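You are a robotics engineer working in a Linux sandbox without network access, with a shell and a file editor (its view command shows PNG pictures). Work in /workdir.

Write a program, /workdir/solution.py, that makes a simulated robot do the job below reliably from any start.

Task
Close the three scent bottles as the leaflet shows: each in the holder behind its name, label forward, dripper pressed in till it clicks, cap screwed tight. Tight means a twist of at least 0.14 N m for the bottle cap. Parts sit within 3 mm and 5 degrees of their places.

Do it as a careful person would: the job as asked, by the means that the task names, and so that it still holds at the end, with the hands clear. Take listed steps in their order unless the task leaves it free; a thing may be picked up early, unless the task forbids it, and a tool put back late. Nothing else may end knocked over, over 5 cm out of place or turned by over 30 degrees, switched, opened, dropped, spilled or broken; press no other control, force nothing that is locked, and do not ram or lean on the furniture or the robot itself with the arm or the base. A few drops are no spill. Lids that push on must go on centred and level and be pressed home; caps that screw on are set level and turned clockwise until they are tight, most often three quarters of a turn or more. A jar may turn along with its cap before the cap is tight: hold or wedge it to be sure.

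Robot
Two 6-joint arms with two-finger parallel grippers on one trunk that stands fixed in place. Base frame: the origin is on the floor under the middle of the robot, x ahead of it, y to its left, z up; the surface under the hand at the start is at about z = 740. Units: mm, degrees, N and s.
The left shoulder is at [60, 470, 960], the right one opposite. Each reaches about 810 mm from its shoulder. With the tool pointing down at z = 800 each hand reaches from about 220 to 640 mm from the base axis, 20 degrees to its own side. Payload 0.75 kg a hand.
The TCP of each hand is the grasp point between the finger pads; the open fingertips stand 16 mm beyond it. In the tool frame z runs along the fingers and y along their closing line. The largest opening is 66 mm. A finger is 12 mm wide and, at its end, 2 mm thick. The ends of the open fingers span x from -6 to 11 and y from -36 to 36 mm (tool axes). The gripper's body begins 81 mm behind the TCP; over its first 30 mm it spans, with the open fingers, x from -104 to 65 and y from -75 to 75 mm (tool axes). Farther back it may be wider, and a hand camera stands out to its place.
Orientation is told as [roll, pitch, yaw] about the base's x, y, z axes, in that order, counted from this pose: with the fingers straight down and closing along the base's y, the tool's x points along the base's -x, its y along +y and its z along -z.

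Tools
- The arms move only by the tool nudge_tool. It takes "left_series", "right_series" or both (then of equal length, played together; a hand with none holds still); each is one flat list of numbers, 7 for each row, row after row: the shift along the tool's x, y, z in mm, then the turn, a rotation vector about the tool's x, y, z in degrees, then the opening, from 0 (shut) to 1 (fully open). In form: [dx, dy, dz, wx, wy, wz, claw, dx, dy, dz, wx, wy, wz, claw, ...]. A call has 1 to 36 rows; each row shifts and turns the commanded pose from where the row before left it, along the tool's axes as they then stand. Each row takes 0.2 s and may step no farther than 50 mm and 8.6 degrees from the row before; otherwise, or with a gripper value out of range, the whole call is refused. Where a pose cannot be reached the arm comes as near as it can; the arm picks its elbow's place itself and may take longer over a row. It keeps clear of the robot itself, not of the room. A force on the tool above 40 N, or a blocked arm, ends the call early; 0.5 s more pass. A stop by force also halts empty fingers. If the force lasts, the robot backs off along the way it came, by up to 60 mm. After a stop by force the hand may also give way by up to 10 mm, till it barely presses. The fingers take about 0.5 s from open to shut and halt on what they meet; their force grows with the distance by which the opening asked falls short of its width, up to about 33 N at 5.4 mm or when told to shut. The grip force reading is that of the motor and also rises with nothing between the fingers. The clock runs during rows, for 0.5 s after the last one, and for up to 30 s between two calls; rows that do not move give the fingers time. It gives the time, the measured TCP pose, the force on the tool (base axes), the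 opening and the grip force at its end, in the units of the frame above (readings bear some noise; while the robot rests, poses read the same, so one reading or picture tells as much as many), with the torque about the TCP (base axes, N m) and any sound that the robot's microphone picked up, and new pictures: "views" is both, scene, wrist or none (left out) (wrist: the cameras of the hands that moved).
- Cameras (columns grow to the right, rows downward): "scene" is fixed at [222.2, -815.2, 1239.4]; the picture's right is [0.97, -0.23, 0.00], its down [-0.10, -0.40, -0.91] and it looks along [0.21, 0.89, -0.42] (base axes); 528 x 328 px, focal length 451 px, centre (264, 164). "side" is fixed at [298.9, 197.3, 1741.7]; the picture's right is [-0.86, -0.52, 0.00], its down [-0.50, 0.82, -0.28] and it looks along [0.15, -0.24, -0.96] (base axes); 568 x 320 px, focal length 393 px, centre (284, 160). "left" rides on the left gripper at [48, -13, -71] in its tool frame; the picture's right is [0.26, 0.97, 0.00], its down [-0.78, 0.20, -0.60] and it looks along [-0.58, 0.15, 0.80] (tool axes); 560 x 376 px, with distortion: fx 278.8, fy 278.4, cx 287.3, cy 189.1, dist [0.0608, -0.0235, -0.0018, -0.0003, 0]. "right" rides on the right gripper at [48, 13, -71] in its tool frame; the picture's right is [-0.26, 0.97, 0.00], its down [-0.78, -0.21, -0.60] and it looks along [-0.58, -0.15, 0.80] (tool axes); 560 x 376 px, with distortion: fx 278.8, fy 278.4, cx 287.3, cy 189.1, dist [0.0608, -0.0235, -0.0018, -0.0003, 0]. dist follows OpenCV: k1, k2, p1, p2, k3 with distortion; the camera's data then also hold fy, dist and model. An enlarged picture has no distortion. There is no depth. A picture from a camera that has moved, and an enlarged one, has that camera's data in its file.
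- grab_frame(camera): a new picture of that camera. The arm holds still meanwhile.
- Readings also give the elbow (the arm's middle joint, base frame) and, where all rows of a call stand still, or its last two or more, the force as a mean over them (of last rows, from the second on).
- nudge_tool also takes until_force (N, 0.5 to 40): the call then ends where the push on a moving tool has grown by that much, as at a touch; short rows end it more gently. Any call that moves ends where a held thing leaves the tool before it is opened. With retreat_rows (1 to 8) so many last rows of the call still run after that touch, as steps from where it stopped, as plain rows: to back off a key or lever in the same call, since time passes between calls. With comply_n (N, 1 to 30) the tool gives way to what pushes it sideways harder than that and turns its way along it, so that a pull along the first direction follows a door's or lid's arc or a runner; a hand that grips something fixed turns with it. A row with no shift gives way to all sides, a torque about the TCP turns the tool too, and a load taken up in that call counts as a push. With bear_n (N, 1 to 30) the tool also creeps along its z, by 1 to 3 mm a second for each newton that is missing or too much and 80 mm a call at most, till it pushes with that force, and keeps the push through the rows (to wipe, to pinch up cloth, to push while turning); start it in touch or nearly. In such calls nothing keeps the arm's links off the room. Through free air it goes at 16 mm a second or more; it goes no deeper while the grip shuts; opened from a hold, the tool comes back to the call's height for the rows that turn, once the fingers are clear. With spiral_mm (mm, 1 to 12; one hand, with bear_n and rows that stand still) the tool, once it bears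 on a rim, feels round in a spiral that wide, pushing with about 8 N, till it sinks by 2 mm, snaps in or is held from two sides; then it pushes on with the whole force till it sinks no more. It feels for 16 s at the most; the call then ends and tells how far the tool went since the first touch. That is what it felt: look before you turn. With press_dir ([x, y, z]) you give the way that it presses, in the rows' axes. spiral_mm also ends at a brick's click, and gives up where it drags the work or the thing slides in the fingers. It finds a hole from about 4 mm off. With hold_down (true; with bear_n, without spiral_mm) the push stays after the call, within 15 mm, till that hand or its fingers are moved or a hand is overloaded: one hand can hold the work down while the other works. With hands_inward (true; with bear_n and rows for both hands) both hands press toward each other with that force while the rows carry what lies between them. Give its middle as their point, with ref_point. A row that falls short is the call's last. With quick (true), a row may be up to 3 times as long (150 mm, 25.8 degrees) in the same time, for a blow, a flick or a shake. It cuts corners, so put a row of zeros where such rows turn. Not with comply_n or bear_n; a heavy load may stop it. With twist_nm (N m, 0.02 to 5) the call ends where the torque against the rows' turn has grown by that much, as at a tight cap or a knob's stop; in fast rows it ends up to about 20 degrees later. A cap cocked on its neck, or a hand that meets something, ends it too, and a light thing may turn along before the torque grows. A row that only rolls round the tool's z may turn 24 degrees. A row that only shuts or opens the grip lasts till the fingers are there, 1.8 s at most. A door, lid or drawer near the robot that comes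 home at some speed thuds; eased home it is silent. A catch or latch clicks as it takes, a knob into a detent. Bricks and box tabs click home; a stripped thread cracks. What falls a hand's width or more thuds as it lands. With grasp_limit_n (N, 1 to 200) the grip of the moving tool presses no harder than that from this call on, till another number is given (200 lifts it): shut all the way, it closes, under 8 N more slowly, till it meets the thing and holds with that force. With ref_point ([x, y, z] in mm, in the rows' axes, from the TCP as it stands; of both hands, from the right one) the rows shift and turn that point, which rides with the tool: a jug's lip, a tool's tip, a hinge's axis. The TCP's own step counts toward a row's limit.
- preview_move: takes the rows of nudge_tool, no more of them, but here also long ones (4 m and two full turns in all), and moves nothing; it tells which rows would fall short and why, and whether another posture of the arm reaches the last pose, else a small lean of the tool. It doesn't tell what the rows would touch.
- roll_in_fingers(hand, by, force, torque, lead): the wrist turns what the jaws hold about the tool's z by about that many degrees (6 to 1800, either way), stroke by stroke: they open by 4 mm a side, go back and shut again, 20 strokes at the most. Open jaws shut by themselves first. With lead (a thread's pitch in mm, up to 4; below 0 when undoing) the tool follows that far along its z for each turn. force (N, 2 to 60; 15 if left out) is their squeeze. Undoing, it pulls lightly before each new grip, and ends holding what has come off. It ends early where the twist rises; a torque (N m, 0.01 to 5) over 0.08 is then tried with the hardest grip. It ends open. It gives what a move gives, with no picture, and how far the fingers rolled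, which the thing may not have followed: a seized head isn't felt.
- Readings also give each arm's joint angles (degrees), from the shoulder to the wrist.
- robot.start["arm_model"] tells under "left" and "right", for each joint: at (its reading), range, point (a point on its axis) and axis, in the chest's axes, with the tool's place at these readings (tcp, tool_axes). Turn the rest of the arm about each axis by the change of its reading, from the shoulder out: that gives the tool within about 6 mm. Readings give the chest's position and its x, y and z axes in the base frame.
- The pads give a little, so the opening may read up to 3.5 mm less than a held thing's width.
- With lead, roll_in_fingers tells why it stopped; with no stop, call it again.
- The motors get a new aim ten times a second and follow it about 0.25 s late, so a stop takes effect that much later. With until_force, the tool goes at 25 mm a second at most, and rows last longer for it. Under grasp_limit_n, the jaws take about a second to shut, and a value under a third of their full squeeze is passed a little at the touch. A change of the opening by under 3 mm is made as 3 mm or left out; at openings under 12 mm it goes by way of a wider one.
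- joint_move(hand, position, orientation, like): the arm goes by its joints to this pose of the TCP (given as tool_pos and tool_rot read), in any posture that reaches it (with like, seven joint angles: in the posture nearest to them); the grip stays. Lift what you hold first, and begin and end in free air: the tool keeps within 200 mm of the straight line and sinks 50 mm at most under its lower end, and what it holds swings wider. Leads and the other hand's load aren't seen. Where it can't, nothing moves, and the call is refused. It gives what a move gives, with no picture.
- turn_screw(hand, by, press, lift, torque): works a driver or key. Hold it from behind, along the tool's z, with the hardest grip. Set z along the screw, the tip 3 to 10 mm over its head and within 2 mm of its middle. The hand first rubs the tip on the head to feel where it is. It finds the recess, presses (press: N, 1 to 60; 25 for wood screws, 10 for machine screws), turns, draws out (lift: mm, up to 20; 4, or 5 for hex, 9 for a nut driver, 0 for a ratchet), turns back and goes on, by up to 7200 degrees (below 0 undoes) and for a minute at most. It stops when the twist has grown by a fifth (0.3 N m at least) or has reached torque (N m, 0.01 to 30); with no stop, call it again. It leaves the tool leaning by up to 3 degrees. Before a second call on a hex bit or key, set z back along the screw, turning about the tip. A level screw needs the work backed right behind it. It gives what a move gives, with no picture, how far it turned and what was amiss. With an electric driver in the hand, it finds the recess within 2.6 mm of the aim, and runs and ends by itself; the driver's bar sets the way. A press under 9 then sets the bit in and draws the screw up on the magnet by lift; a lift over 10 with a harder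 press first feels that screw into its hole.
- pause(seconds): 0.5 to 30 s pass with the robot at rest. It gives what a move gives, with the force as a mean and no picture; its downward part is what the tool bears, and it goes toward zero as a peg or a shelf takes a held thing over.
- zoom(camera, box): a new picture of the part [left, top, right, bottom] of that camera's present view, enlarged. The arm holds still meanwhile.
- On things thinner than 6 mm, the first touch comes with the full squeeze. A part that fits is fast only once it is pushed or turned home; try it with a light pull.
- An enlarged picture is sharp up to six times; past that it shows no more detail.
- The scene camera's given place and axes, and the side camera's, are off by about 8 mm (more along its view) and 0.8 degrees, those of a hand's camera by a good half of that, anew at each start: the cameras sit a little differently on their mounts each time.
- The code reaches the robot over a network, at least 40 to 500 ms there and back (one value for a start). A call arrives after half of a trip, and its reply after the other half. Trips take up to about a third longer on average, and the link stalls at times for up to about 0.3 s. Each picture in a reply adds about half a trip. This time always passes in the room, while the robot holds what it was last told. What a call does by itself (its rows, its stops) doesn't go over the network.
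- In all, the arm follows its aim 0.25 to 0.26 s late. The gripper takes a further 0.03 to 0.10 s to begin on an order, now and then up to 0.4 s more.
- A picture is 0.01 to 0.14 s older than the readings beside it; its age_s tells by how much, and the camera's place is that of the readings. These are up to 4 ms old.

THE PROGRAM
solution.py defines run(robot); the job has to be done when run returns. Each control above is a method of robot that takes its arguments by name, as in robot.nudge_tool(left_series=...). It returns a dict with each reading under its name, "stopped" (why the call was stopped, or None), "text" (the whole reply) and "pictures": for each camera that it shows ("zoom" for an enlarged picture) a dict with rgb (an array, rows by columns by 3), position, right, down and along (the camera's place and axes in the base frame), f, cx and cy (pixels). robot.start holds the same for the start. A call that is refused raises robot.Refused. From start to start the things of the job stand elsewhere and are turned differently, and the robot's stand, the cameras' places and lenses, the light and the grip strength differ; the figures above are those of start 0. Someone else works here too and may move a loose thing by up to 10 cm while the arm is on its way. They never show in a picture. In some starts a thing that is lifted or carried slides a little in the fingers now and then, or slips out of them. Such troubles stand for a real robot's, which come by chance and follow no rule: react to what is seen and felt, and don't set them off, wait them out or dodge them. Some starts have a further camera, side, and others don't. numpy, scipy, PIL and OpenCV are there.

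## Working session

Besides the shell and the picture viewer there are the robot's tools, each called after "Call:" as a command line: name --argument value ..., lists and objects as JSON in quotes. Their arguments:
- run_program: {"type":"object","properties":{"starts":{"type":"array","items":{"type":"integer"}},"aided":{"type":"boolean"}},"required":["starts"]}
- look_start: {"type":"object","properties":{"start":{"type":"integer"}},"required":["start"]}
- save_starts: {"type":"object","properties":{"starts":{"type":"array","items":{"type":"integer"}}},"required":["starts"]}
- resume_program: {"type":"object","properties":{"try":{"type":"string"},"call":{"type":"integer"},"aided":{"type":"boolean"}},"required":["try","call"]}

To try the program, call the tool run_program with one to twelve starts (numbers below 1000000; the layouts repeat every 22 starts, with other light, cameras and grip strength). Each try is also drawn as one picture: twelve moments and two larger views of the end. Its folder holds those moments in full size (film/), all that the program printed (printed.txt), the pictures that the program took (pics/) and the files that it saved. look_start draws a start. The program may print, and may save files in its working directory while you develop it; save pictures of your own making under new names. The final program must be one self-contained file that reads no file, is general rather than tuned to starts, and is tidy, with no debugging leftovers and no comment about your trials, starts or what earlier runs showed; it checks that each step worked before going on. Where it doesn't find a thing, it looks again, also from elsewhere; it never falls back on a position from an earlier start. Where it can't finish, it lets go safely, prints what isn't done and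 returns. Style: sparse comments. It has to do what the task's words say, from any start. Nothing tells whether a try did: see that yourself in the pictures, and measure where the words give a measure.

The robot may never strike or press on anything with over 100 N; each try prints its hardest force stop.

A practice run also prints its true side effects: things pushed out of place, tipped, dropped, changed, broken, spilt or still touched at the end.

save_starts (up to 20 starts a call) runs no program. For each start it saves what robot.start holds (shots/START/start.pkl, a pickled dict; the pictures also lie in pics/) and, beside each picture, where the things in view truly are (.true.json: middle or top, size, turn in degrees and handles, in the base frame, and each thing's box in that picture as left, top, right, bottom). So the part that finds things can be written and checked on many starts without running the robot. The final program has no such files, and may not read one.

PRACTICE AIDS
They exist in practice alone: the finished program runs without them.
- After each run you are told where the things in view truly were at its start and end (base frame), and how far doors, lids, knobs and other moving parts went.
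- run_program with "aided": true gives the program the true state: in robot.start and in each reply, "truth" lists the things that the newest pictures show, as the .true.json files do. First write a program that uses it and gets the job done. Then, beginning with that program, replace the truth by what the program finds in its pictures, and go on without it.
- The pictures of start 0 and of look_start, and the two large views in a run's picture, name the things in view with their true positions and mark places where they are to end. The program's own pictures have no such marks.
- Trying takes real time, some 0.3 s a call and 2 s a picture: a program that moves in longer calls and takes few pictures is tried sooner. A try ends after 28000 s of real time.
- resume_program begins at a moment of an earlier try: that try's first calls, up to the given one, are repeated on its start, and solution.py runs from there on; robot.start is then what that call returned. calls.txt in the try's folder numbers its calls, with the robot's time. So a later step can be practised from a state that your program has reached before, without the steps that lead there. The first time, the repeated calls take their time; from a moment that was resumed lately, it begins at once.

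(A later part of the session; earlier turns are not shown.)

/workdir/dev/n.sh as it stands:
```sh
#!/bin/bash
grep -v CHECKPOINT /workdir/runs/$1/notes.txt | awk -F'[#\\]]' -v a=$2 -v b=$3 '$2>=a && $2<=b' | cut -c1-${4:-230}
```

Call:
run_program --starts '[88,89,90,91,92,93,94,95]' --aided true

```text
start 88: the program ran to its end; ended at 875 s after 592 calls; force stops 0; side effects: none; picture: runs/022_start88/film.png
truly, at the start (base frame, mm): spearmint scent bottle middle [539.0, 193.0, 788.0], turned -77.0 degrees; eucalyptus scent bottle middle [631.0, 71.0, 788.0], turned -12.0 degrees; rosemary scent bottle middle [351.0, 125.0, 788.0], turned -63.0 degrees; dripper middle [405.0, -26.0, 752.0], turned -77.0 degrees; bottle cap middle [388.0, -213.0, 755.0], turned 76.0 degrees; dripper middle [344.0, -68.0, 752.0], turned 115.0 degrees; bottle cap middle [554.0, -212.0, 755.0], turned 72.0 degrees; dripper middle [489.0, -237.0, 752.0], turned 102.0 degrees; bottle cap middle [507.0, -283.0, 755.0], turned 104.0 degrees; foot cup middle [448.0, -410.0, 752.0], turned -86.0 degrees; square tube middle [618.0, -330.0, 790.0], turned -87.0 degrees; pattern screen middle [543.0, -395.0, 750.0], turned -96.0 degrees; notched rail middle [423.0, 355.0, 750.0], turned -90.0 degrees; notched rail middle [475.0, 355.0, 750.0], turned -90.0 degrees; guide lid middle [448.0, -640.0, 748.0], turned -95.0 degrees
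truly, at the end (base frame, mm): spearmint scent bottle middle [538.0, 42.0, 796.0], turned -91.0 degrees; eucalyptus scent bottle middle [538.0, -30.0, 796.0], turned -90.0 degrees; rosemary scent bottle middle [538.0, -102.0, 796.0], turned -90.0 degrees; dripper middle [360.0, -36.0, 751.0], turned -80.0 degrees; bottle cap middle [387.0, -124.0, 755.0], turned -74.0 degrees; dripper middle [324.0, -150.0, 752.0], turned 61.0 degrees; bottle cap middle [459.0, -213.0, 755.0], turned 107.0 degrees; dripper middle [692.0, -94.0, 750.0], turned -159.0 degrees; bottle cap middle [489.0, -254.0, 755.0], turned 43.0 degrees; square tube middle [618.0, -330.0, 790.0], turned -87.0 degrees; foot cup middle [448.0, -410.0, 752.0], turned -86.0 degrees; pattern screen middle [543.0, -395.0, 750.0], turned -96.0 degrees; notched rail middle [423.0, 355.0, 750.0], turned -90.0 degrees; light slat middle [448.0, 478.0, 749.0], turned 0.0 degrees; light slat middle [448.0, 526.0, 749.0], turned 0.0 degrees; notched rail middle [475.0, 355.0, 750.0], turned -90.0 degrees
end [874.6, 592]

start 89: the program ran to its end; ended at 947 s after 561 calls; force stops 0; side effects: none; picture: runs/022_start89/film.png
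truly, at the start (base frame, mm): spearmint scent bottle middle [544.0, 81.0, 788.0], turned -74.0 degrees; eucalyptus scent bottle middle [617.0, 36.0, 788.0], turned -96.0 degrees; rosemary scent bottle middle [396.0, -74.0, 788.0], turned -65.0 degrees; dripper middle [422.0, -140.0, 752.0], turned 75.0 degrees; bottle cap middle [382.0, -209.0, 755.0], turned 73.0 degrees; dripper middle [433.0, -219.0, 752.0], turned 75.0 degrees; bottle cap middle [476.0, -274.0, 755.0], turned -91.0 degrees; dripper middle [404.0, -329.0, 752.0], turned 77.0 degrees; bottle cap middle [553.0, -373.0, 755.0], turned 124.0 degrees; notched rail middle [423.0, 255.0, 750.0], turned -90.0 degrees; notched rail middle [475.0, 255.0, 750.0], turned -90.0 degrees; light slat middle [448.0, 378.0, 749.0], turned 0.0 degrees; foot cup middle [448.0, -510.0, 752.0], turned -86.0 degrees; square tube middle [618.0, -430.0, 790.0], turned -87.0 degrees
truly, at the end (base frame, mm): spearmint scent bottle middle [538.0, -58.0, 796.0], turned -90.0 degrees; eucalyptus scent bottle middle [538.0, -130.0, 796.0], turned -91.0 degrees; rosemary scent bottle middle [538.0, -202.0, 796.0], turned -89.0 degrees; dripper middle [414.0, -125.0, 750.0], turned 47.0 degrees; bottle cap middle [456.0, -24.0, 755.0], turned 142.0 degrees; dripper middle [428.0, -427.0, 750.0], turned -13.0 degrees; bottle cap middle [609.0, -72.0, 755.0], turned 159.0 degrees; dripper middle [405.0, -320.0, 750.0], turned 54.0 degrees; bottle cap middle [501.0, -371.0, 755.0], turned 50.0 degrees; square tube middle [618.0, -430.0, 790.0], turned -87.0 degrees; foot cup middle [448.0, -510.0, 752.0], turned -86.0 degrees; pattern screen middle [543.0, -495.0, 750.0], turned -96.0 degrees; light slat middle [448.0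, 426.0, 749.0], turned 0.0 degrees; light slat middle [448.0, 378.0, 749.0], turned 0.0 degrees; dark slat middle [448.0, 474.0, 749.0], turned 0.0 degrees; notched rail middle [423.0, 255.0, 750.0], turned -90.0 degrees
end [946.3, 561]

start 90: the program ran to its end; ended at 380 s after 274 calls; force stops 0; side effects: none; picture: runs/022_start90/film.png
truly, at the start (base frame, mm): spearmint scent bottle middle [511.0, 173.0, 788.0], turned -116.0 degrees; eucalyptus scent bottle middle [610.0, 182.0, 788.0], turned -42.0 degrees; rosemary scent bottle middle [345.0, 64.0, 788.0], turned -99.0 degrees; dripper middle [388.0, -30.0, 752.0], turned 106.0 degrees; bottle cap middle [461.0, -262.0, 755.0], turned 77.0 degrees; dripper middle [441.0, -67.0, 752.0], turned 16.0 degrees; bottle cap middle [538.0, -215.0, 755.0], turned 94.0 degrees; dripper middle [440.0, -208.0, 752.0], turned -171.0 degrees; bottle cap middle [609.0, -241.0, 755.0], turned 75.0 degrees; foot cup middle [448.0, -410.0, 752.0], turned -86.0 degrees; square tube middle [618.0, -330.0, 790.0], turned -87.0 degrees; pattern screen middle [543.0, -395.0, 750.0], turned -96.0 degrees; notched rail middle [423.0, 355.0, 750.0], turned -90.0 degrees
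truly, at the end (base frame, mm): spearmint scent bottle middle [646.0, 58.0, 760.0], turned -127.0 degrees; eucalyptus scent bottle middle [430.0, -30.0, 788.0], turned 64.0 degrees; rosemary scent bottle middle [264.0, 44.0, 760.0], turned -66.0 degrees; dripper middle [388.0, -30.0, 752.0], turned 106.0 degrees; bottle cap middle [461.0, -262.0, 755.0], turned 77.0 degrees; dripper middle [383.0, -57.0, 750.0], turned 78.0 degrees; bottle cap middle [538.0, -215.0, 755.0], turned 94.0 degrees; dripper middle [440.0, -208.0, 752.0], turned -171.0 degrees; bottle cap middle [609.0, -241.0, 755.0], turned 75.0 degrees; notched rail middle [475.0, 355.0, 750.0], turned -90.0 degrees; foot cup middle [448.0, -410.0, 752.0], turned -86.0 degrees; notched rail middle [423.0, 355.0, 750.0], turned -90.0 degrees; scent bottle leaflet middle [791.0, -49.0, 873.0], turned -84.0 degrees; pattern screen middle [543.0, -395.0, 750.0], turned -96.0 degrees; guide lid middle [448.0, -640.0, 748.0], turned -95.0 degrees; square tube middle [618.0, -330.0, 790.0], turned -87.0 degrees
end [379.9, 274]

start 91: the program ran to its end; ended at 362 s after 260 calls; force stops 0; side effects: none; picture: runs/022_start91/film.png
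truly, at the start (base frame, mm): spearmint scent bottle middle [429.0, 78.0, 788.0], turned -62.0 degrees; eucalyptus scent bottle middle [600.0, 175.0, 788.0], turned -12.0 degrees; rosemary scent bottle middle [494.0, 169.0, 788.0], turned -116.0 degrees; dripper middle [383.0, -17.0, 752.0], turned 106.0 degrees; bottle cap middle [571.0, -266.0, 755.0], turned 86.0 degrees; dripper middle [428.0, -104.0, 752.0], turned 116.0 degrees; bottle cap middle [524.0, -257.0, 755.0], turned 87.0 degrees; dripper middle [420.0, -163.0, 752.0], turned 53.0 degrees; bottle cap middle [598.0, -187.0, 755.0], turned 122.0 degrees; foot cup middle [448.0, -410.0, 752.0], turned -86.0 degrees; square tube middle [618.0, -330.0, 790.0], turned -87.0 degrees; pattern screen middle [543.0, -395.0, 750.0], turned -96.0 degrees; notched rail middle [423.0, 355.0, 750.0], turned -90.0 degrees; guide lid middle [448.0, -640.0, 748.0], turned -95.0 degrees
truly, at the end (base frame, mm): spearmint scent bottle middle [338.0, 35.0, 760.0], turned 2.0 degrees; eucalyptus scent bottle middle [668.0, 132.0, 760.0], turned 125.0 degrees; rosemary scent bottle middle [388.0, 139.0, 788.0], turned -65.0 degrees; dripper middle [383.0, -17.0, 752.0], turned 106.0 degrees; bottle cap middle [571.0, -266.0, 755.0], turned 86.0 degrees; dripper middle [428.0, -104.0, 752.0], turned 116.0 degrees; bottle cap middle [524.0, -257.0, 755.0], turned 87.0 degrees; dripper middle [420.0, -163.0, 752.0], turned 53.0 degrees; bottle cap middle [598.0, -187.0, 755.0], turned 122.0 degrees; foot cup middle [448.0, -410.0, 752.0], turned -86.0 degrees; notched rail middle [423.0, 355.0, 750.0], turned -90.0 degrees; pattern screen middle [543.0, -395.0, 750.0], turned -96.0 degrees; notched rail middle [475.0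, 355.0, 750.0], turned -90.0 degrees; guide lid middle [448.0, -640.0, 748.0], turned -95.0 degrees; square tube middle [618.0, -330.0, 790.0], turned -87.0 degrees; light slat middle [448.0, 478.0, 749.0], turned 0.0 degrees
end [362.0, 260]

start 92: the program ran to its end; ended at 883 s after 591 calls; force stops 0; side effects: none; picture: runs/022_start92/film.png
truly, at the start (base frame, mm): spearmint scent bottle middle [528.0, 110.0, 788.0], turned 165.0 degrees; eucalyptus scent bottle middle [621.0, 31.0, 788.0], turned -61.0 degrees; rosemary scent bottle middle [396.0, 48.0, 788.0], turned 132.0 degrees; dripper middle [413.0, -63.0, 752.0], turned 113.0 degrees; bottle cap middle [613.0, -206.0, 755.0], turned 108.0 degrees; dripper middle [447.0, -150.0, 752.0], turned 115.0 degrees; bottle cap middle [540.0, -321.0, 755.0], turned 92.0 degrees; dripper middle [404.0, -152.0, 752.0], turned 73.0 degrees; bottle cap middle [601.0, -307.0, 755.0], turned 80.0 degrees; foot cup middle [448.0, -460.0, 752.0], turned -86.0 degrees; notched rail middle [423.0, 305.0, 750.0], turned -90.0 degrees; square tube middle [618.0, -380.0, 790.0], turned -87.0 degrees; notched rail middle [475.0, 305.0, 750.0], turned -90.0 degrees; pattern screen middle [543.0, -445.0, 750.0], turned -96.0 degrees; light slat middle [448.0, 428.0, 749.0], turned 0.0 degrees
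truly, at the end (base frame, mm): spearmint scent bottle middle [537.0, -8.0, 796.0], turned -90.0 degrees; eucalyptus scent bottle middle [538.0, -80.0, 796.0], turned -90.0 degrees; rosemary scent bottle middle [538.0, -152.0, 796.0], turned -90.0 degrees; dripper middle [252.0, -62.0, 750.0], turned -119.0 degrees; bottle cap middle [560.0, -222.0, 755.0], turned 105.0 degrees; dripper middle [463.0, -269.0, 751.0], turned 155.0 degrees; bottle cap middle [309.0, -374.0, 755.0], turned 79.0 degrees; dripper middle [328.0, 134.0, 752.0], turned 26.0 degrees; bottle cap middle [711.0, -415.0, 755.0], turned -108.0 degrees; notched rail middle [423.0, 305.0, 750.0], turned -90.0 degrees; notched rail middle [475.0, 305.0, 750.0], turned -90.0 degrees; foot cup middle [448.0, -460.0, 752.0], turned -86.0 degrees; light slat middle [448.0, 428.0, 749.0], turned 0.0 degrees; pattern screen middle [543.0, -445.0, 750.0], turned -96.0 degrees; light slat middle [448.0, 476.0, 749.0], turned 0.0 degrees; square tube middle [618.0, -380.0, 790.0], turned -87.0 degrees
end [883.0, 591]

start 93: the program ran to its end; ended at 967 s after 581 calls; force stops 0; side effects: none; picture: runs/022_start93/film.png
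truly, at the start (base frame, mm): spearmint scent bottle middle [424.0, 8.0, 788.0], turned -71.0 degrees; eucalyptus scent bottle middle [557.0, 208.0, 788.0], turned 138.0 degrees; rosemary scent bottle middle [438.0, 82.0, 788.0], turned -116.0 degrees; dripper middle [405.0, -77.0, 752.0], turned -70.0 degrees; bottle cap middle [468.0, -279.0, 755.0], turned 138.0 degrees; dripper middle [455.0, -137.0, 752.0], turned 109.0 degrees; bottle cap middle [518.0, -223.0, 755.0], turned 95.0 degrees; dripper middle [348.0, -122.0, 752.0], turned -144.0 degrees; bottle cap middle [586.0, -191.0, 755.0], turned 110.0 degrees; foot cup middle [448.0, -410.0, 752.0], turned -86.0 degrees; square tube middle [618.0, -330.0, 790.0], turned -87.0 degrees; pattern screen middle [543.0, -395.0, 750.0], turned -96.0 degrees; notched rail middle [423.0, 355.0, 750.0], turned -90.0 degrees; notched rail middle [475.0, 355.0, 750.0], turned -90.0 degrees
truly, at the end (base frame, mm): spearmint scent bottle middle [538.0, 41.0, 796.0], turned -90.0 degrees; eucalyptus scent bottle middle [538.0, -30.0, 796.0], turned -88.0 degrees; rosemary scent bottle middle [538.0, -102.0, 796.0], turned -91.0 degrees; dripper middle [423.0, -45.0, 750.0], turned 69.0 degrees; bottle cap middle [458.0, -220.0, 755.0], turned 179.0 degrees; dripper middle [706.0, -175.0, 750.0], turned -63.0 degrees; bottle cap middle [592.0, 56.0, 755.0], turned 42.0 degrees; dripper middle [335.0, -109.0, 750.0], turned -129.0 degrees; bottle cap middle [408.0, -185.0, 755.0], turned 99.0 degrees; foot cup middle [448.0, -410.0, 752.0], turned -86.0 degrees; square tube middle [618.0, -330.0, 790.0], turned -87.0 degrees; pattern screen middle [543.0, -395.0, 750.0], turned -96.0 degrees; notched rail middle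 [423.0, 355.0, 750.0], turned -90.0 degrees; light slat middle [448.0, 478.0, 749.0], turned 0.0 degrees; light slat middle [448.0, 526.0, 749.0], turned 0.0 degrees; notched rail middle [475.0, 355.0, 750.0], turned -90.0 degrees
end [966.3, 581]

start 94: the program ran to its end; ended at 1281 s after 697 calls; force stops 0; side effects: none; picture: runs/022_start94/film.png
truly, at the start (base frame, mm): spearmint scent bottle middle [528.0, 146.0, 788.0], turned -41.0 degrees; eucalyptus scent bottle middle [626.0, 152.0, 788.0], turned -9.0 degrees; rosemary scent bottle middle [439.0, 49.0, 788.0], turned -107.0 degrees; dripper middle [437.0, -69.0, 752.0], turned 91.0 degrees; bottle cap middle [479.0, -250.0, 755.0], turned 120.0 degrees; dripper middle [368.0, -87.0, 752.0], turned -165.0 degrees; bottle cap middle [559.0, -211.0, 755.0], turned 64.0 degrees; dripper middle [301.0, -138.0, 752.0], turned 100.0 degrees; bottle cap middle [614.0, -165.0, 755.0], turned 104.0 degrees; foot cup middle [448.0, -410.0, 752.0], turned -86.0 degrees; square tube middle [618.0, -330.0, 790.0], turned -87.0 degrees; pattern screen middle [543.0, -395.0, 750.0], turned -96.0 degrees; notched rail middle [423.0, 355.0, 750.0], turned -90.0 degrees; notched rail middle [475.0, 355.0, 750.0], turned -90.0 degrees
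truly, at the end (base frame, mm): spearmint scent bottle middle [538.0, 41.0, 796.0], turned -90.0 degrees; eucalyptus scent bottle middle [632.0, 189.0, 760.0], turned 154.0 degrees; rosemary scent bottle middle [538.0, -102.0, 796.0], turned -89.0 degrees; dripper middle [437.0, -69.0, 752.0], turned 91.0 degrees; bottle cap middle [479.0, -250.0, 755.0], turned 120.0 degrees; dripper middle [368.0, -87.0, 752.0], turned -165.0 degrees; bottle cap middle [559.0, -211.0, 755.0], turned 64.0 degrees; dripper middle [301.0, -138.0, 752.0], turned 100.0 degrees; bottle cap middle [614.0, -165.0, 755.0], turned 104.0 degrees; foot cup middle [448.0, -410.0, 752.0], turned -86.0 degrees; pattern screen middle [543.0, -395.0, 750.0], turned -96.0 degrees; guide lid middle [448.0, -640.0, 748.0], turned -95.0 degrees; square tube middle [618.0, -330.0, 790.0], turned -87.0 degrees; notched rail middle [423.0, 355.0, 750.0], turned -90.0 degrees; notched rail middle [475.0, 355.0, 750.0], turned -90.0 degrees
Traceback (most recent call last):
  File "solution.py", line 1820, in run
    try: _run(robot)
         ~~~~^^^^^^^
  File "solution.py", line 1850, in _run
    drop_all('dripper');drop_all('cap')
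    ~~~~~~~~^^^^^^^^^^^
  File "solution.py", line 1836, in drop_all
    move=Planner(cell,kind).plan(part,slot)
  File "solution.py", line 1294, in plan
    start = self.costs(part.pose, self.cell.others(part))
  File "solution.py", line 1276, in costs
    return grasp_costs(self.cell.arms, Obstacles(self.cell.relief, bodies), pose, GRIPS[self.kind])
                                       ~~~~~~~~~^^^^^^^^^^^^^^^^^^^^^^^^^^
  File "solution.py", line 1234, in __init__
    self.cells = relief.cells
                 ^^^^^^^^^^^^
AttributeError: 'NoneType' object has no attribute 'cells'

end [1281.2, 697]

start 95: the program ran to its end; ended at 1220 s after 720 calls; force stops 0; side effects: none; picture: runs/022_start95/film.png
truly, at the start (base frame, mm): spearmint scent bottle middle [535.0, 184.0, 788.0], turned -87.0 degrees; eucalyptus scent bottle middle [629.0, 117.0, 788.0], turned 122.0 degrees; rosemary scent bottle middle [444.0, 172.0, 788.0], turned -51.0 degrees; dripper middle [450.0, -47.0, 752.0], turned 75.0 degrees; bottle cap middle [362.0, -141.0, 755.0], turned 82.0 degrees; dripper middle [410.0, -123.0, 752.0], turned 116.0 degrees; bottle cap middle [614.0, -138.0, 755.0], turned 123.0 degrees; dripper middle [456.0, -209.0, 752.0], turned -20.0 degrees; bottle cap middle [558.0, -220.0, 755.0], turned -145.0 degrees; foot cup middle [448.0, -410.0, 752.0], turned -86.0 degrees; square tube middle [618.0, -330.0, 790.0], turned -87.0 degrees; pattern screen middle [543.0, -395.0, 750.0], turned -96.0 degrees; notched rail middle [423.0, 355.0, 750.0], turned -90.0 degrees; notched rail middle [475.0, 355.0, 750.0], turned -90.0 degrees; scent bottle leaflet middle [789.0, -50.0, 873.0], turned -88.0 degrees
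truly, at the end (base frame, mm): spearmint scent bottle middle [538.0, 42.0, 796.0], turned -90.0 degrees; eucalyptus scent bottle middle [538.0, -30.0, 796.0], turned -91.0 degrees; rosemary scent bottle middle [538.0, -103.0, 796.0], turned -90.0 degrees; dripper middle [379.0, -12.0, 750.0], turned -71.0 degrees; bottle cap middle [490.0, -274.0, 755.0], turned 13.0 degrees; dripper middle [362.0, -80.0, 750.0], turned -116.0 degrees; bottle cap middle [597.0, -64.0, 755.0], turned 29.0 degrees; dripper middle [594.0, -4.0, 750.0], turned -168.0 degrees; bottle cap middle [631.0, -76.0, 755.0], turned 93.0 degrees; notched rail middle [423.0, 355.0, 750.0], turned -90.0 degrees; light slat middle [448.0, 478.0, 749.0], turned 0.0 degrees; light slat middle [448.0, 526.0, 749.0], turned 0.0 degrees; notched rail middle [475.0, 355.0, 750.0], turned -90.0 degrees; dark slat middle [448.0, 574.0, 749.0], turned 0.0 degrees; foot cup middle [448.0, -410.0, 752.0], turned -86.0 degrees; square tube middle [618.0, -330.0, 790.0], turned -87.0 degrees
end [1219.3, 720]
```

```bash
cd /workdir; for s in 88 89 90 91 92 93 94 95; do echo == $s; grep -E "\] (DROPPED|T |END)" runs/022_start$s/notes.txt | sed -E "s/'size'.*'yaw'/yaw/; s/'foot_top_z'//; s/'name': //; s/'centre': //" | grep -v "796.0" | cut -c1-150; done
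```

```text
== 88
[505s #376] DROPPED dripper 34 38 [538.    35.17 889.63]
[507s #377] T the left arm was stopped: the held thing left the tool (practice)
[550s #400] DROPPED dripper 37 38 [537.48 -33.33 880.6 ]
[552s #401] T the right arm was stopped: the held thing left the tool (practice)
[582s #421] DROPPED dripper 14 32 [402.46 -30.28 860.4 ]
[584s #422] T the right arm was stopped: the held thing left the tool (practice)
[615s #444] DROPPED cap 16 41 [ 550.1  -214.74  863.5 ]
[617s #445] T the right arm was stopped: the held thing left the tool (practice)
[656s #467] DROPPED cap 33 39 [528.85 -47.24 883.29]
[657s #468] T the right arm was stopped: the held thing left the tool (practice)
[688s #488] DROPPED cap 10 35 [ 506.57 -285.39  847.65]
[690s #489] T the right arm was stopped: the held thing left the tool (practice)
[778s #542] END {'dripper', [360.0, -36.0, 751.0], yaw: -80.0, 'tilt': 142, : [735.0, 767.0]}
[798s #551] END {'bottle cap', [387.0, -124.0, 755.0], yaw: -74.0, 'tilt': 88, : [735.0, 774.0]}
[819s #562] END {'dripper', [324.0, -150.0, 752.0], yaw: 61.0, 'tilt': 0, : [740.0, 764.0]}
[819s #562] END {'bottle cap', [459.0, -213.0, 755.0], yaw: 107.0, 'tilt': 180, : [740.0, 770.0]}
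[838s #572] END {'dripper', [692.0, -94.0, 750.0], yaw: -159.0, 'tilt': 73, : [734.0, 766.0]}
[856s #582] END {'bottle cap', [508.0, -283.0, 755.0], yaw: 104.0, 'tilt': 0, : [740.0, 770.0]}
[856s #582] END {'bottle cap', [508.0, -282.0, 776.0], yaw: 104.0, 'tilt': 0, : [761.0, 792.0]}
[856s #582] END {'bottle cap', [508.0, -281.0, 820.0], yaw: 104.0, 'tilt': 0, : [805.0, 835.0]}
[856s #582] END {'bottle cap', [489.0, -254.0, 755.0], yaw: 43.0, 'tilt': 88, : [735.0, 774.0]}
== 89
[550s #348] DROPPED dripper 30 34 [538.63 -59.88 877.63]
[552s #349] T the right arm was stopped: the held thing left the tool (practice)
[586s #369] DROPPED dripper 13 28 [ 422.51 -138.56  859.38]
[588s #370] T the right arm was stopped: the held thing left the tool (practice)
[629s #393] DROPPED dripper 9 41 [ 405.5 -330.7  841. ]
[631s #394] T the right arm was stopped: the held thing left the tool (practice)
[670s #416] DROPPED cap 35 38 [539.75 -61.45 881.3 ]
[672s #417] T the right arm was stopped: the held thing left the tool (practice)
[712s #438] DROPPED cap 38 41 [ 540.2  -131.78  884.14]
[714s #439] T the right arm was stopped: the held thing left the tool (practice)
[745s #459] DROPPED cap 11 46 [ 552.8  -374.91  852.74]
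[748s #460] T the right arm was stopped: the held thing left the tool (practice)
[846s #513] END {'dripper', [414.0, -125.0, 750.0], yaw: 47.0, 'tilt': 73, : [732.0, 768.0]}
[863s #521] END {'bottle cap', [456.0, -24.0, 755.0], yaw: 142.0, 'tilt': 0, : [740.0, 770.0]}
[863s #521] END {'dripper', [428.0, -427.0, 750.0], yaw: -13.0, 'tilt': 73, : [732.0, 768.0]}
[883s #531] END {'bottle cap', [609.0, -72.0, 755.0], yaw: 159.0, 'tilt': 88, : [735.0, 774.0]}
[904s #541] END {'dripper', [405.0, -320.0, 750.0], yaw: 54.0, 'tilt': 73, : [735.0, 765.0]}
[926s #551] END {'bottle cap', [555.0, -372.0, 755.0], yaw: 124.0, 'tilt': 0, : [740.0, 770.0]}
[926s #551] END {'bottle cap', [555.0, -372.0, 775.0], yaw: 124.0, 'tilt': 0, : [760.0, 790.0]}
[926s #551] END {'bottle cap', [553.0, -372.0, 827.0], yaw: 124.0, 'tilt': 1, : [812.0, 843.0]}
[926s #551] END {'bottle cap', [501.0, -371.0, 755.0], yaw: 50.0, 'tilt': 180, : [740.0, 770.0]}
== 90
[156s #123] DROPPED bottle 2 26 [346.24  64.56 777.26]
[158s #124] T the left arm was stopped: the held thing left the tool (practice)
[201s #158] DROPPED bottle 28 29 [543.82 -32.61 814.59]
[203s #159] T the left arm was stopped: the held thing left the tool (practice)
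[234s #183] DROPPED bottle 16 21 [540.95  47.64 811.18]
[235s #184] T the left arm was stopped: the held thing left the tool (practice)
[309s #234] END {'spearmint scent bottle', [512.0, 173.0, 788.0], yaw: -116.0, 'tilt': 1, : [740.0, 837.0]}
[309s #234] END {'eucalyptus scent bottle', [430.0, -30.0, 788.0], yaw: 64.0, 'tilt': 0, : [740.0, 836.0]}
[309s #234] END {'rosemary scent bottle', [264.0, 44.0, 760.0], yaw: -66.0, 'tilt': 90, : [740.0, 780.0]}
[322s #242] END {'dripper', [388.0, -30.0, 752.0], yaw: 106.0, 'tilt': 0, : [740.0, 764.0]}
[322s #242] END {'bottle cap', [461.0, -262.0, 755.0], yaw: 77.0, 'tilt': 0, : [740.0, 770.0]}
[322s #242] END {'dripper', [383.0, -57.0, 750.0], yaw: 78.0, 'tilt': 73, : [733.0, 767.0]}
[342s #253] END {'bottle cap', [538.0, -215.0, 755.0], yaw: 94.0, 'tilt': 0, : [740.0, 770.0]}
[342s #253] END {'dripper', [440.0, -208.0, 752.0], yaw: -171.0, 'tilt': 0, : [740.0, 764.0]}
[342s #253] END {'bottle cap', [609.0, -241.0, 755.0], yaw: 75.0, 'tilt': 0, : [740.0, 770.0]}
[342s #253] END {'spearmint scent bottle', [510.0, 175.0, 802.0], yaw: -116.0, 'tilt': 2, : [754.0, 851.0]}
[342s #253] END {'spearmint scent bottle', [526.0, 100.0, 856.0], yaw: -102.0, 'tilt': 2, : [807.0, 905.0]}
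[362s #264] END {'spearmint scent bottle', [646.0, 58.0, 760.0], yaw: -127.0, 'tilt': 90, : [740.0, 780.0]}
== 91
[166s #122] DROPPED bottle 8 30 [604.46 170.1  793.17]
[168s #123] T the left arm was stopped: the held thing left the tool (practice)
[209s #155] DROPPED bottle 14 23 [359.22 117.89 764.28]
[211s #156] T the left arm was stopped: the held thing left the tool (practice)
[247s #189] DROPPED bottle 4 19 [433.21  76.36 787.55]
[249s #190] T the left arm was stopped: the held thing left the tool (practice)
[329s #242] END {'spearmint scent bottle', [430.0, 77.0, 788.0], yaw: -61.0, 'tilt': 0, : [740.0, 836.0]}
[329s #242] END {'eucalyptus scent bottle', [668.0, 132.0, 760.0], yaw: 125.0, 'tilt': 90, : [740.0, 780.0]}
[344s #250] END {'rosemary scent bottle', [388.0, 139.0, 788.0], yaw: -65.0, 'tilt': 0, : [740.0, 836.0]}
[344s #250] END {'dripper', [383.0, -17.0, 752.0], yaw: 106.0, 'tilt': 0, : [740.0, 764.0]}
[344s #250] END {'bottle cap', [571.0, -266.0, 755.0], yaw: 86.0, 'tilt': 0, : [740.0, 770.0]}
[344s #250] END {'dripper', [428.0, -104.0, 752.0], yaw: 116.0, 'tilt': 0, : [740.0, 764.0]}
[344s #250] END {'bottle cap', [524.0, -257.0, 755.0], yaw: 87.0, 'tilt': 0, : [740.0, 770.0]}
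[344s #250] END {'dripper', [420.0, -163.0, 752.0], yaw: 53.0, 'tilt': 0, : [740.0, 764.0]}
[344s #250] END {'bottle cap', [598.0, -187.0, 755.0], yaw: 122.0, 'tilt': 0, : [740.0, 770.0]}
[344s #250] END {'spearmint scent bottle', [430.0, 78.0, 806.0], yaw: -60.0, 'tilt': 1, : [758.0, 855.0]}
[344s #250] END {'spearmint scent bottle', [338.0, 35.0, 760.0], yaw: 2.0, 'tilt': 90, : [740.0, 780.0]}
== 92
[524s #371] DROPPED dripper 18 32 [ 468.54 -128.2   874.01]
[526s #372] T the right arm was stopped: the held thing left the tool (practice)
[562s #392] DROPPED dripper 31 32 [547.43 -81.41 879.82]
[564s #393] T the right arm was stopped: the held thing left the tool (practice)
[599s #418] DROPPED dripper 18 31 [440.65 -80.95 861.26]
[600s #419] T the right arm was stopped: the held thing left the tool (practice)
[632s #441] DROPPED cap 17 46 [ 544.71 -322.27  863.32]
[634s #442] T the right arm was stopped: the held thing left the tool (practice)
[665s #464] DROPPED cap 6 32 [ 619.77 -206.62  802.53]
[667s #465] T the right arm was stopped: the held thing left the tool (practice)
[707s #490] DROPPED cap 24 33 [ 571.63 -207.01  872.02]
[708s #491] T the right arm was stopped: the held thing left the tool (practice)
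[792s #542] END {'dripper', [252.0, -62.0, 750.0], yaw: -119.0, 'tilt': 73, : [736.0, 764.0]}
[806s #550] END {'bottle cap', [560.0, -222.0, 755.0], yaw: 105.0, 'tilt': 180, : [740.0, 770.0]}
[824s #560] END {'dripper', [463.0, -269.0, 751.0], yaw: 155.0, 'tilt': 142, : [734.0, 768.0]}
[842s #570] END {'bottle cap', [309.0, -374.0, 755.0], yaw: 79.0, 'tilt': 89, : [733.0, 776.0]}
[862s #580] END {'dripper', [328.0, 134.0, 752.0], yaw: 26.0, 'tilt': 180, : [740.0, 764.0]}
[883s #591] END {'bottle cap', [602.0, -307.0, 755.0], yaw: 80.0, 'tilt': 0, : [740.0, 770.0]}
[883s #591] END {'bottle cap', [601.0, -307.0, 775.0], yaw: 80.0, 'tilt': 0, : [759.0, 790.0]}
[883s #591] END {'bottle cap', [590.0, -271.0, 885.0], yaw: 88.0, 'tilt': 1, : [870.0, 900.0]}
[883s #591] END {'bottle cap', [722.0, -374.0, 762.0], yaw: 68.0, 'tilt': 71, : [742.0, 782.0]}
[883s #591] END {'bottle cap', [711.0, -415.0, 755.0], yaw: -108.0, 'tilt': 88, : [733.0, 776.0]}
== 93
[542s #352] DROPPED dripper 3 41 [ 348.31 -117.3   761.33]
[544s #353] T the left arm was stopped: the held thing left the tool (practice)
[602s #387] DROPPED dripper 21 32 [465.78 -57.54 879.1 ]
[604s #388] T the right arm was stopped: the held thing left the tool (practice)
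[646s #413] DROPPED dripper 24 26 [536.14 -99.23 883.86]
[648s #414] T the right arm was stopped: the held thing left the tool (practice)
[684s #434] DROPPED cap 16 36 [ 481.75 -150.79  790.81]
[686s #435] T the right arm was stopped: the held thing left the tool (practice)
[727s #458] DROPPED cap 34 36 [539.46 -31.11 889.57]
[729s #459] T the right arm was stopped: the held thing left the tool (practice)
[764s #479] DROPPED cap 19 35 [ 479.1  -259.43  872.69]
[766s #480] T the right arm was stopped: the held thing left the tool (practice)
[859s #531] END {'dripper', [423.0, -45.0, 750.0], yaw: 69.0, 'tilt': 73, : [733.0, 767.0]}
[880s #540] END {'bottle cap', [468.0, -279.0, 755.0], yaw: 138.0, 'tilt': 0, : [740.0, 770.0]}
[880s #540] END {'dripper', [706.0, -175.0, 750.0], yaw: -63.0, 'tilt': 79, : [736.0, 764.0]}
[880s #540] END {'bottle cap', [592.0, 56.0, 755.0], yaw: 42.0, 'tilt': 0, : [740.0, 770.0]}
[880s #540] END {'dripper', [335.0, -109.0, 750.0], yaw: -129.0, 'tilt': 73, : [734.0, 766.0]}
[904s #551] END {'bottle cap', [408.0, -185.0, 755.0], yaw: 99.0, 'tilt': 90, : [734.0, 776.0]}
[925s #561] END {'bottle cap', [469.0, -280.0, 777.0], yaw: 138.0, 'tilt': 0, : [762.0, 792.0]}
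[925s #561] END {'bottle cap', [470.0, -280.0, 881.0], yaw: 138.0, 'tilt': 1, : [865.0, 896.0]}
[925s #561] END {'bottle cap', [459.0, -199.0, 761.0], yaw: -128.0, 'tilt': 124, : [736.0, 786.0]}
[945s #571] END {'bottle cap', [458.0, -220.0, 755.0], yaw: 179.0, 'tilt': 88, : [735.0, 774.0]}
== 94
== 95
[691s #433] DROPPED dripper 38 41 [541.28  36.59 877.52]
[693s #434] T the right arm was stopped: the held thing left the tool (practice)
[737s #458] DROPPED dripper 32 48 [491.59 -70.63 865.11]
[739s #459] T the right arm was stopped: the held thing left the tool (practice)
[791s #495] DROPPED dripper 17 27 [470.37 -57.79 864.15]
[793s #496] T the right arm was stopped: the held thing left the tool (practice)
[836s #521] DROPPED cap 34 36 [541.62  38.91 892.23]
[838s #522] T the right arm was stopped: the held thing left the tool (practice)
[878s #546] DROPPED cap 31 35 [543.43 -36.93 890.64]
[880s #547] T the right arm was stopped: the held thing left the tool (practice)
[914s #567] DROPPED cap 21 34 [ 419.15 -131.19  883.97]
[916s #568] T the right arm was stopped: the held thing left the tool (practice)
[1006s #618] END {'dripper', [379.0, -12.0, 750.0], yaw: -71.0, 'tilt': 73, : [732.0, 768.0]}
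[1026s #627] END {'bottle cap', [362.0, -141.0, 755.0], yaw: 82.0, 'tilt': 0, : [740.0, 770.0]}
[1026s #627] END {'dripper', [385.0, -116.0, 750.0], yaw: -5.0, 'tilt': 73, : [733.0, 767.0]}
[1050s #638] END {'bottle cap', [597.0, -64.0, 755.0], yaw: 29.0, 'tilt': 89, : [737.0, 773.0]}
[1070s #648] END {'dripper', [594.0, -4.0, 750.0], yaw: -168.0, 'tilt': 73, : [733.0, 767.0]}
[1093s #659] END {'bottle cap', [631.0, -76.0, 755.0], yaw: 93.0, 'tilt': 89, : [733.0, 776.0]}
[1116s #670] END {'bottle cap', [364.0, -140.0, 755.0], yaw: 83.0, 'tilt': 0, : [740.0, 770.0]}
[1116s #670] END {'dripper', [380.0, -114.0, 750.0], yaw: 126.0, 'tilt': 73, : [733.0, 767.0]}
[1137s #680] END {'bottle cap', [365.0, -138.0, 779.0], yaw: 83.0, 'tilt': 1, : [763.0, 794.0]}
[1137s #680] END {'bottle cap', [370.0, -139.0, 886.0], yaw: 84.0, 'tilt': 1, : [871.0, 901.0]}
[1137s #680] END {'bottle cap', [496.0, -282.0, 771.0], yaw: 24.0, 'tilt': 123, : [746.0, 797.0]}
[1157s #690] END {'dripper', [421.0, -64.0, 750.0], yaw: -104.0, 'tilt': 73, : [735.0, 765.0]}
[1178s #700] END {'bottle cap', [490.0, -274.0, 755.0], yaw: 13.0, 'tilt': 180, : [740.0, 770.0]}
[1198s #710] END {'dripper', [362.0, -80.0, 750.0], yaw: -116.0, 'tilt': 73, : [732.0, 768.0]}
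```

```bash
cd /workdir && dev/n.sh 022_start94 200 420 210 | grep -v "settled\|seat \|label" | head -60
```

```text
[316s #212] lower 2.5,-0.3,24.3/-1 3.4,0.1,24.5/-1 0.0,-0.7,28.5/-2 -0.1,-0.1,26.2/-0 -1.5,-0.2,25.1/2 -1.8,-2.3,25.3/2 -1.7,-2.0,24.3/-2 1.5,0.8,19.3/-2 0.2,0.9,18.4/0 0.0,-0.9,19.1/3 -0.5,-0.7,18.8/3 -0.0,0.1
[316s #212] inserted bottle -0.21 False
[320s #216] look bottle [539.92 -99.39 748.47] yaw 0.88 lean [0. 0.] moved [-0.13 -0.21  0.17] 0.84 125
[320s #216] seated [-0.14 -0.21 -0.03] yaw 0.19 lean [0. 0.]
[320s #216] MOVE bottle [625.46 155.29 742.04] yaw 83.62 lean [0. 0.] 2.44 left 13.62 45.0 [539.17 -27.18 748.5 ] yaw 0.70 lean [0. 0.] 1
[336s #223] look bottle [627.72 156.75 740.66] yaw 82.00 lean [0. 0.] moved [ 2.26  1.46 -1.38] 0.87 188
[346s #229] look bottle [626.5  156.49 741.84] yaw 84.15 lean [0. 0.] moved [-1.22 -0.26  1.18] 0.91 109
[350s #232] look bottle [625.53 155.67 742.09] yaw 81.76 lean [0. 0.] moved [-0.97 -0.82  0.25] 0.79 125
[365s #245] look bottle [625.28 155.85 742.19] yaw 81.73 lean [0. 0.] moved [-0.25  0.18  0.09] 0.83 151
[369s #248] grip bottle [625.41 154.18 743.24] yaw 81.87 lean [-0.17  0.14] slid [-0.36 -0.24  0.58] 0.92 100 20.4 32.9
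[373s #251] grip bottle [620.54 157.21 745.58] yaw 81.93 lean [ 1.11 -0.71] slid [-0.01 -0.05  0.01] 0.91 99 20.4 33.2
[383s #254] grip bottle [548.08 -54.95 776.87] yaw 1.13 lean [-7.85 20.52] slid [ 13.75 -33.74   6.51] 0.68 115 20.6 33.3
[421s #276] lower -8.9,27.8,28.4/-4 -3.8,8.0,51.8/-2 0.0,0.0,38.0/6 -2.6,2.1,39.6/4 5.4,-3.4,-3.0/-3 -0.5,-0.5,10.7/2 1.0,1.0,2.9/-2 1.6,-0.5,-4.4/-3 -0.8,0.7,-3.6/-0 -0.5,0.4,-4.6/2 -0.6,0.5,-4.5/-0 -1.2,0.9,-
[482s #308] bottle [ 532. -389.]0.25! [645. 205.]0.21! [603. 186.]0.17!
[482s #308] dripper [370. -87.]0.80 [439. -67.]0.80 [ 304. -138.]0.76 [695. 418.]0.27! [631. 405.]0.48! [ 606. -343.]0.33! [ 708. -200.]0.36!
[482s #308] cap [ 483. -248.]1.00 [ 617. -161.]1.00 [ 562. -208.]1.00 [ 722. -201.]0.11! [646. 172.]0.02!
[519s #327] bottle [600. 187.]0.15! [ 533. -391.]0.15! [647. 203.]0.19!
[519s #327] dripper [369. -86.]0.91 [439. -67.]0.85 [ 304. -138.]0.81 [695. 419.]0.21! [639. 401.]0.32! [ 605. -343.]0.38! [ 708. -201.]0.34!
[519s #327] cap [ 483. -247.]0.99 [ 617. -162.]1.00 [ 563. -208.]1.00 [609. 183.]0.16! [649. 171.]0.00!
[575s #354] bottle [ 533. -391.]0.18! [649. 202.]0.22! [603. 188.]0.16!
[575s #354] dripper [370. -87.]0.78 [439. -67.]0.78 [ 304. -138.]0.88 [694. 416.]0.25! [ 607. -343.]0.34! [ 708. -201.]0.34! [633. 399.]0.35!
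[575s #354] cap [ 483. -248.]0.99 [ 617. -161.]1.00 [ 562. -208.]1.00 [ 732. -197.]0.12! [646. 172.]0.00! [621. 221.]0.00! [ 664. -313.]0.17!
[612s #373] bottle [607. 190.]0.26! [ 533. -391.]0.15! [648. 205.]0.14!
[612s #373] dripper [369. -87.]0.91 [439. -67.]0.85 [ 304. -138.]0.88 [695. 419.]0.23! [629. 406.]0.43! [ 708. -201.]0.34! [530. 405.]0.46!
[612s #373] cap [ 483. -248.]0.99 [ 617. -161.]1.00 [ 563. -208.]1.00 [647. 173.]0.02! [610. 180.]0.12!
[669s #400] bottle [ 531. -392.]0.10! [648. 202.]0.21! [605. 186.]0.21!
[669s #400] dripper [370. -87.]0.80 [439. -67.]0.82 [ 303. -138.]0.87 [694. 416.]0.22! [ 606. -343.]0.34! [ 708. -200.]0.36! [636. 400.]0.26!
[669s #400] cap [ 483. -248.]1.00 [ 617. -161.]1.00 [ 563. -208.]1.00 [ 720. -199.]0.00! [ 666. -311.]0.09! [ 543. -467.]0.13! [656. 169.]0.00!
[706s #419] bottle [608. 190.]0.18! [ 532. -391.]0.11! [653. 199.]0.22!
[706s #419] dripper [369. -87.]0.92 [439. -67.]0.89 [ 304. -138.]0.91 [696. 419.]0.28! [642. 406.]0.00! [ 606. -344.]0.33! [ 708. -201.]0.33!
[706s #419] cap [ 483. -248.]0.99 [ 617. -162.]1.00 [ 563. -208.]1.00 [612. 192.]0.00! [656. 169.]0.00!
```

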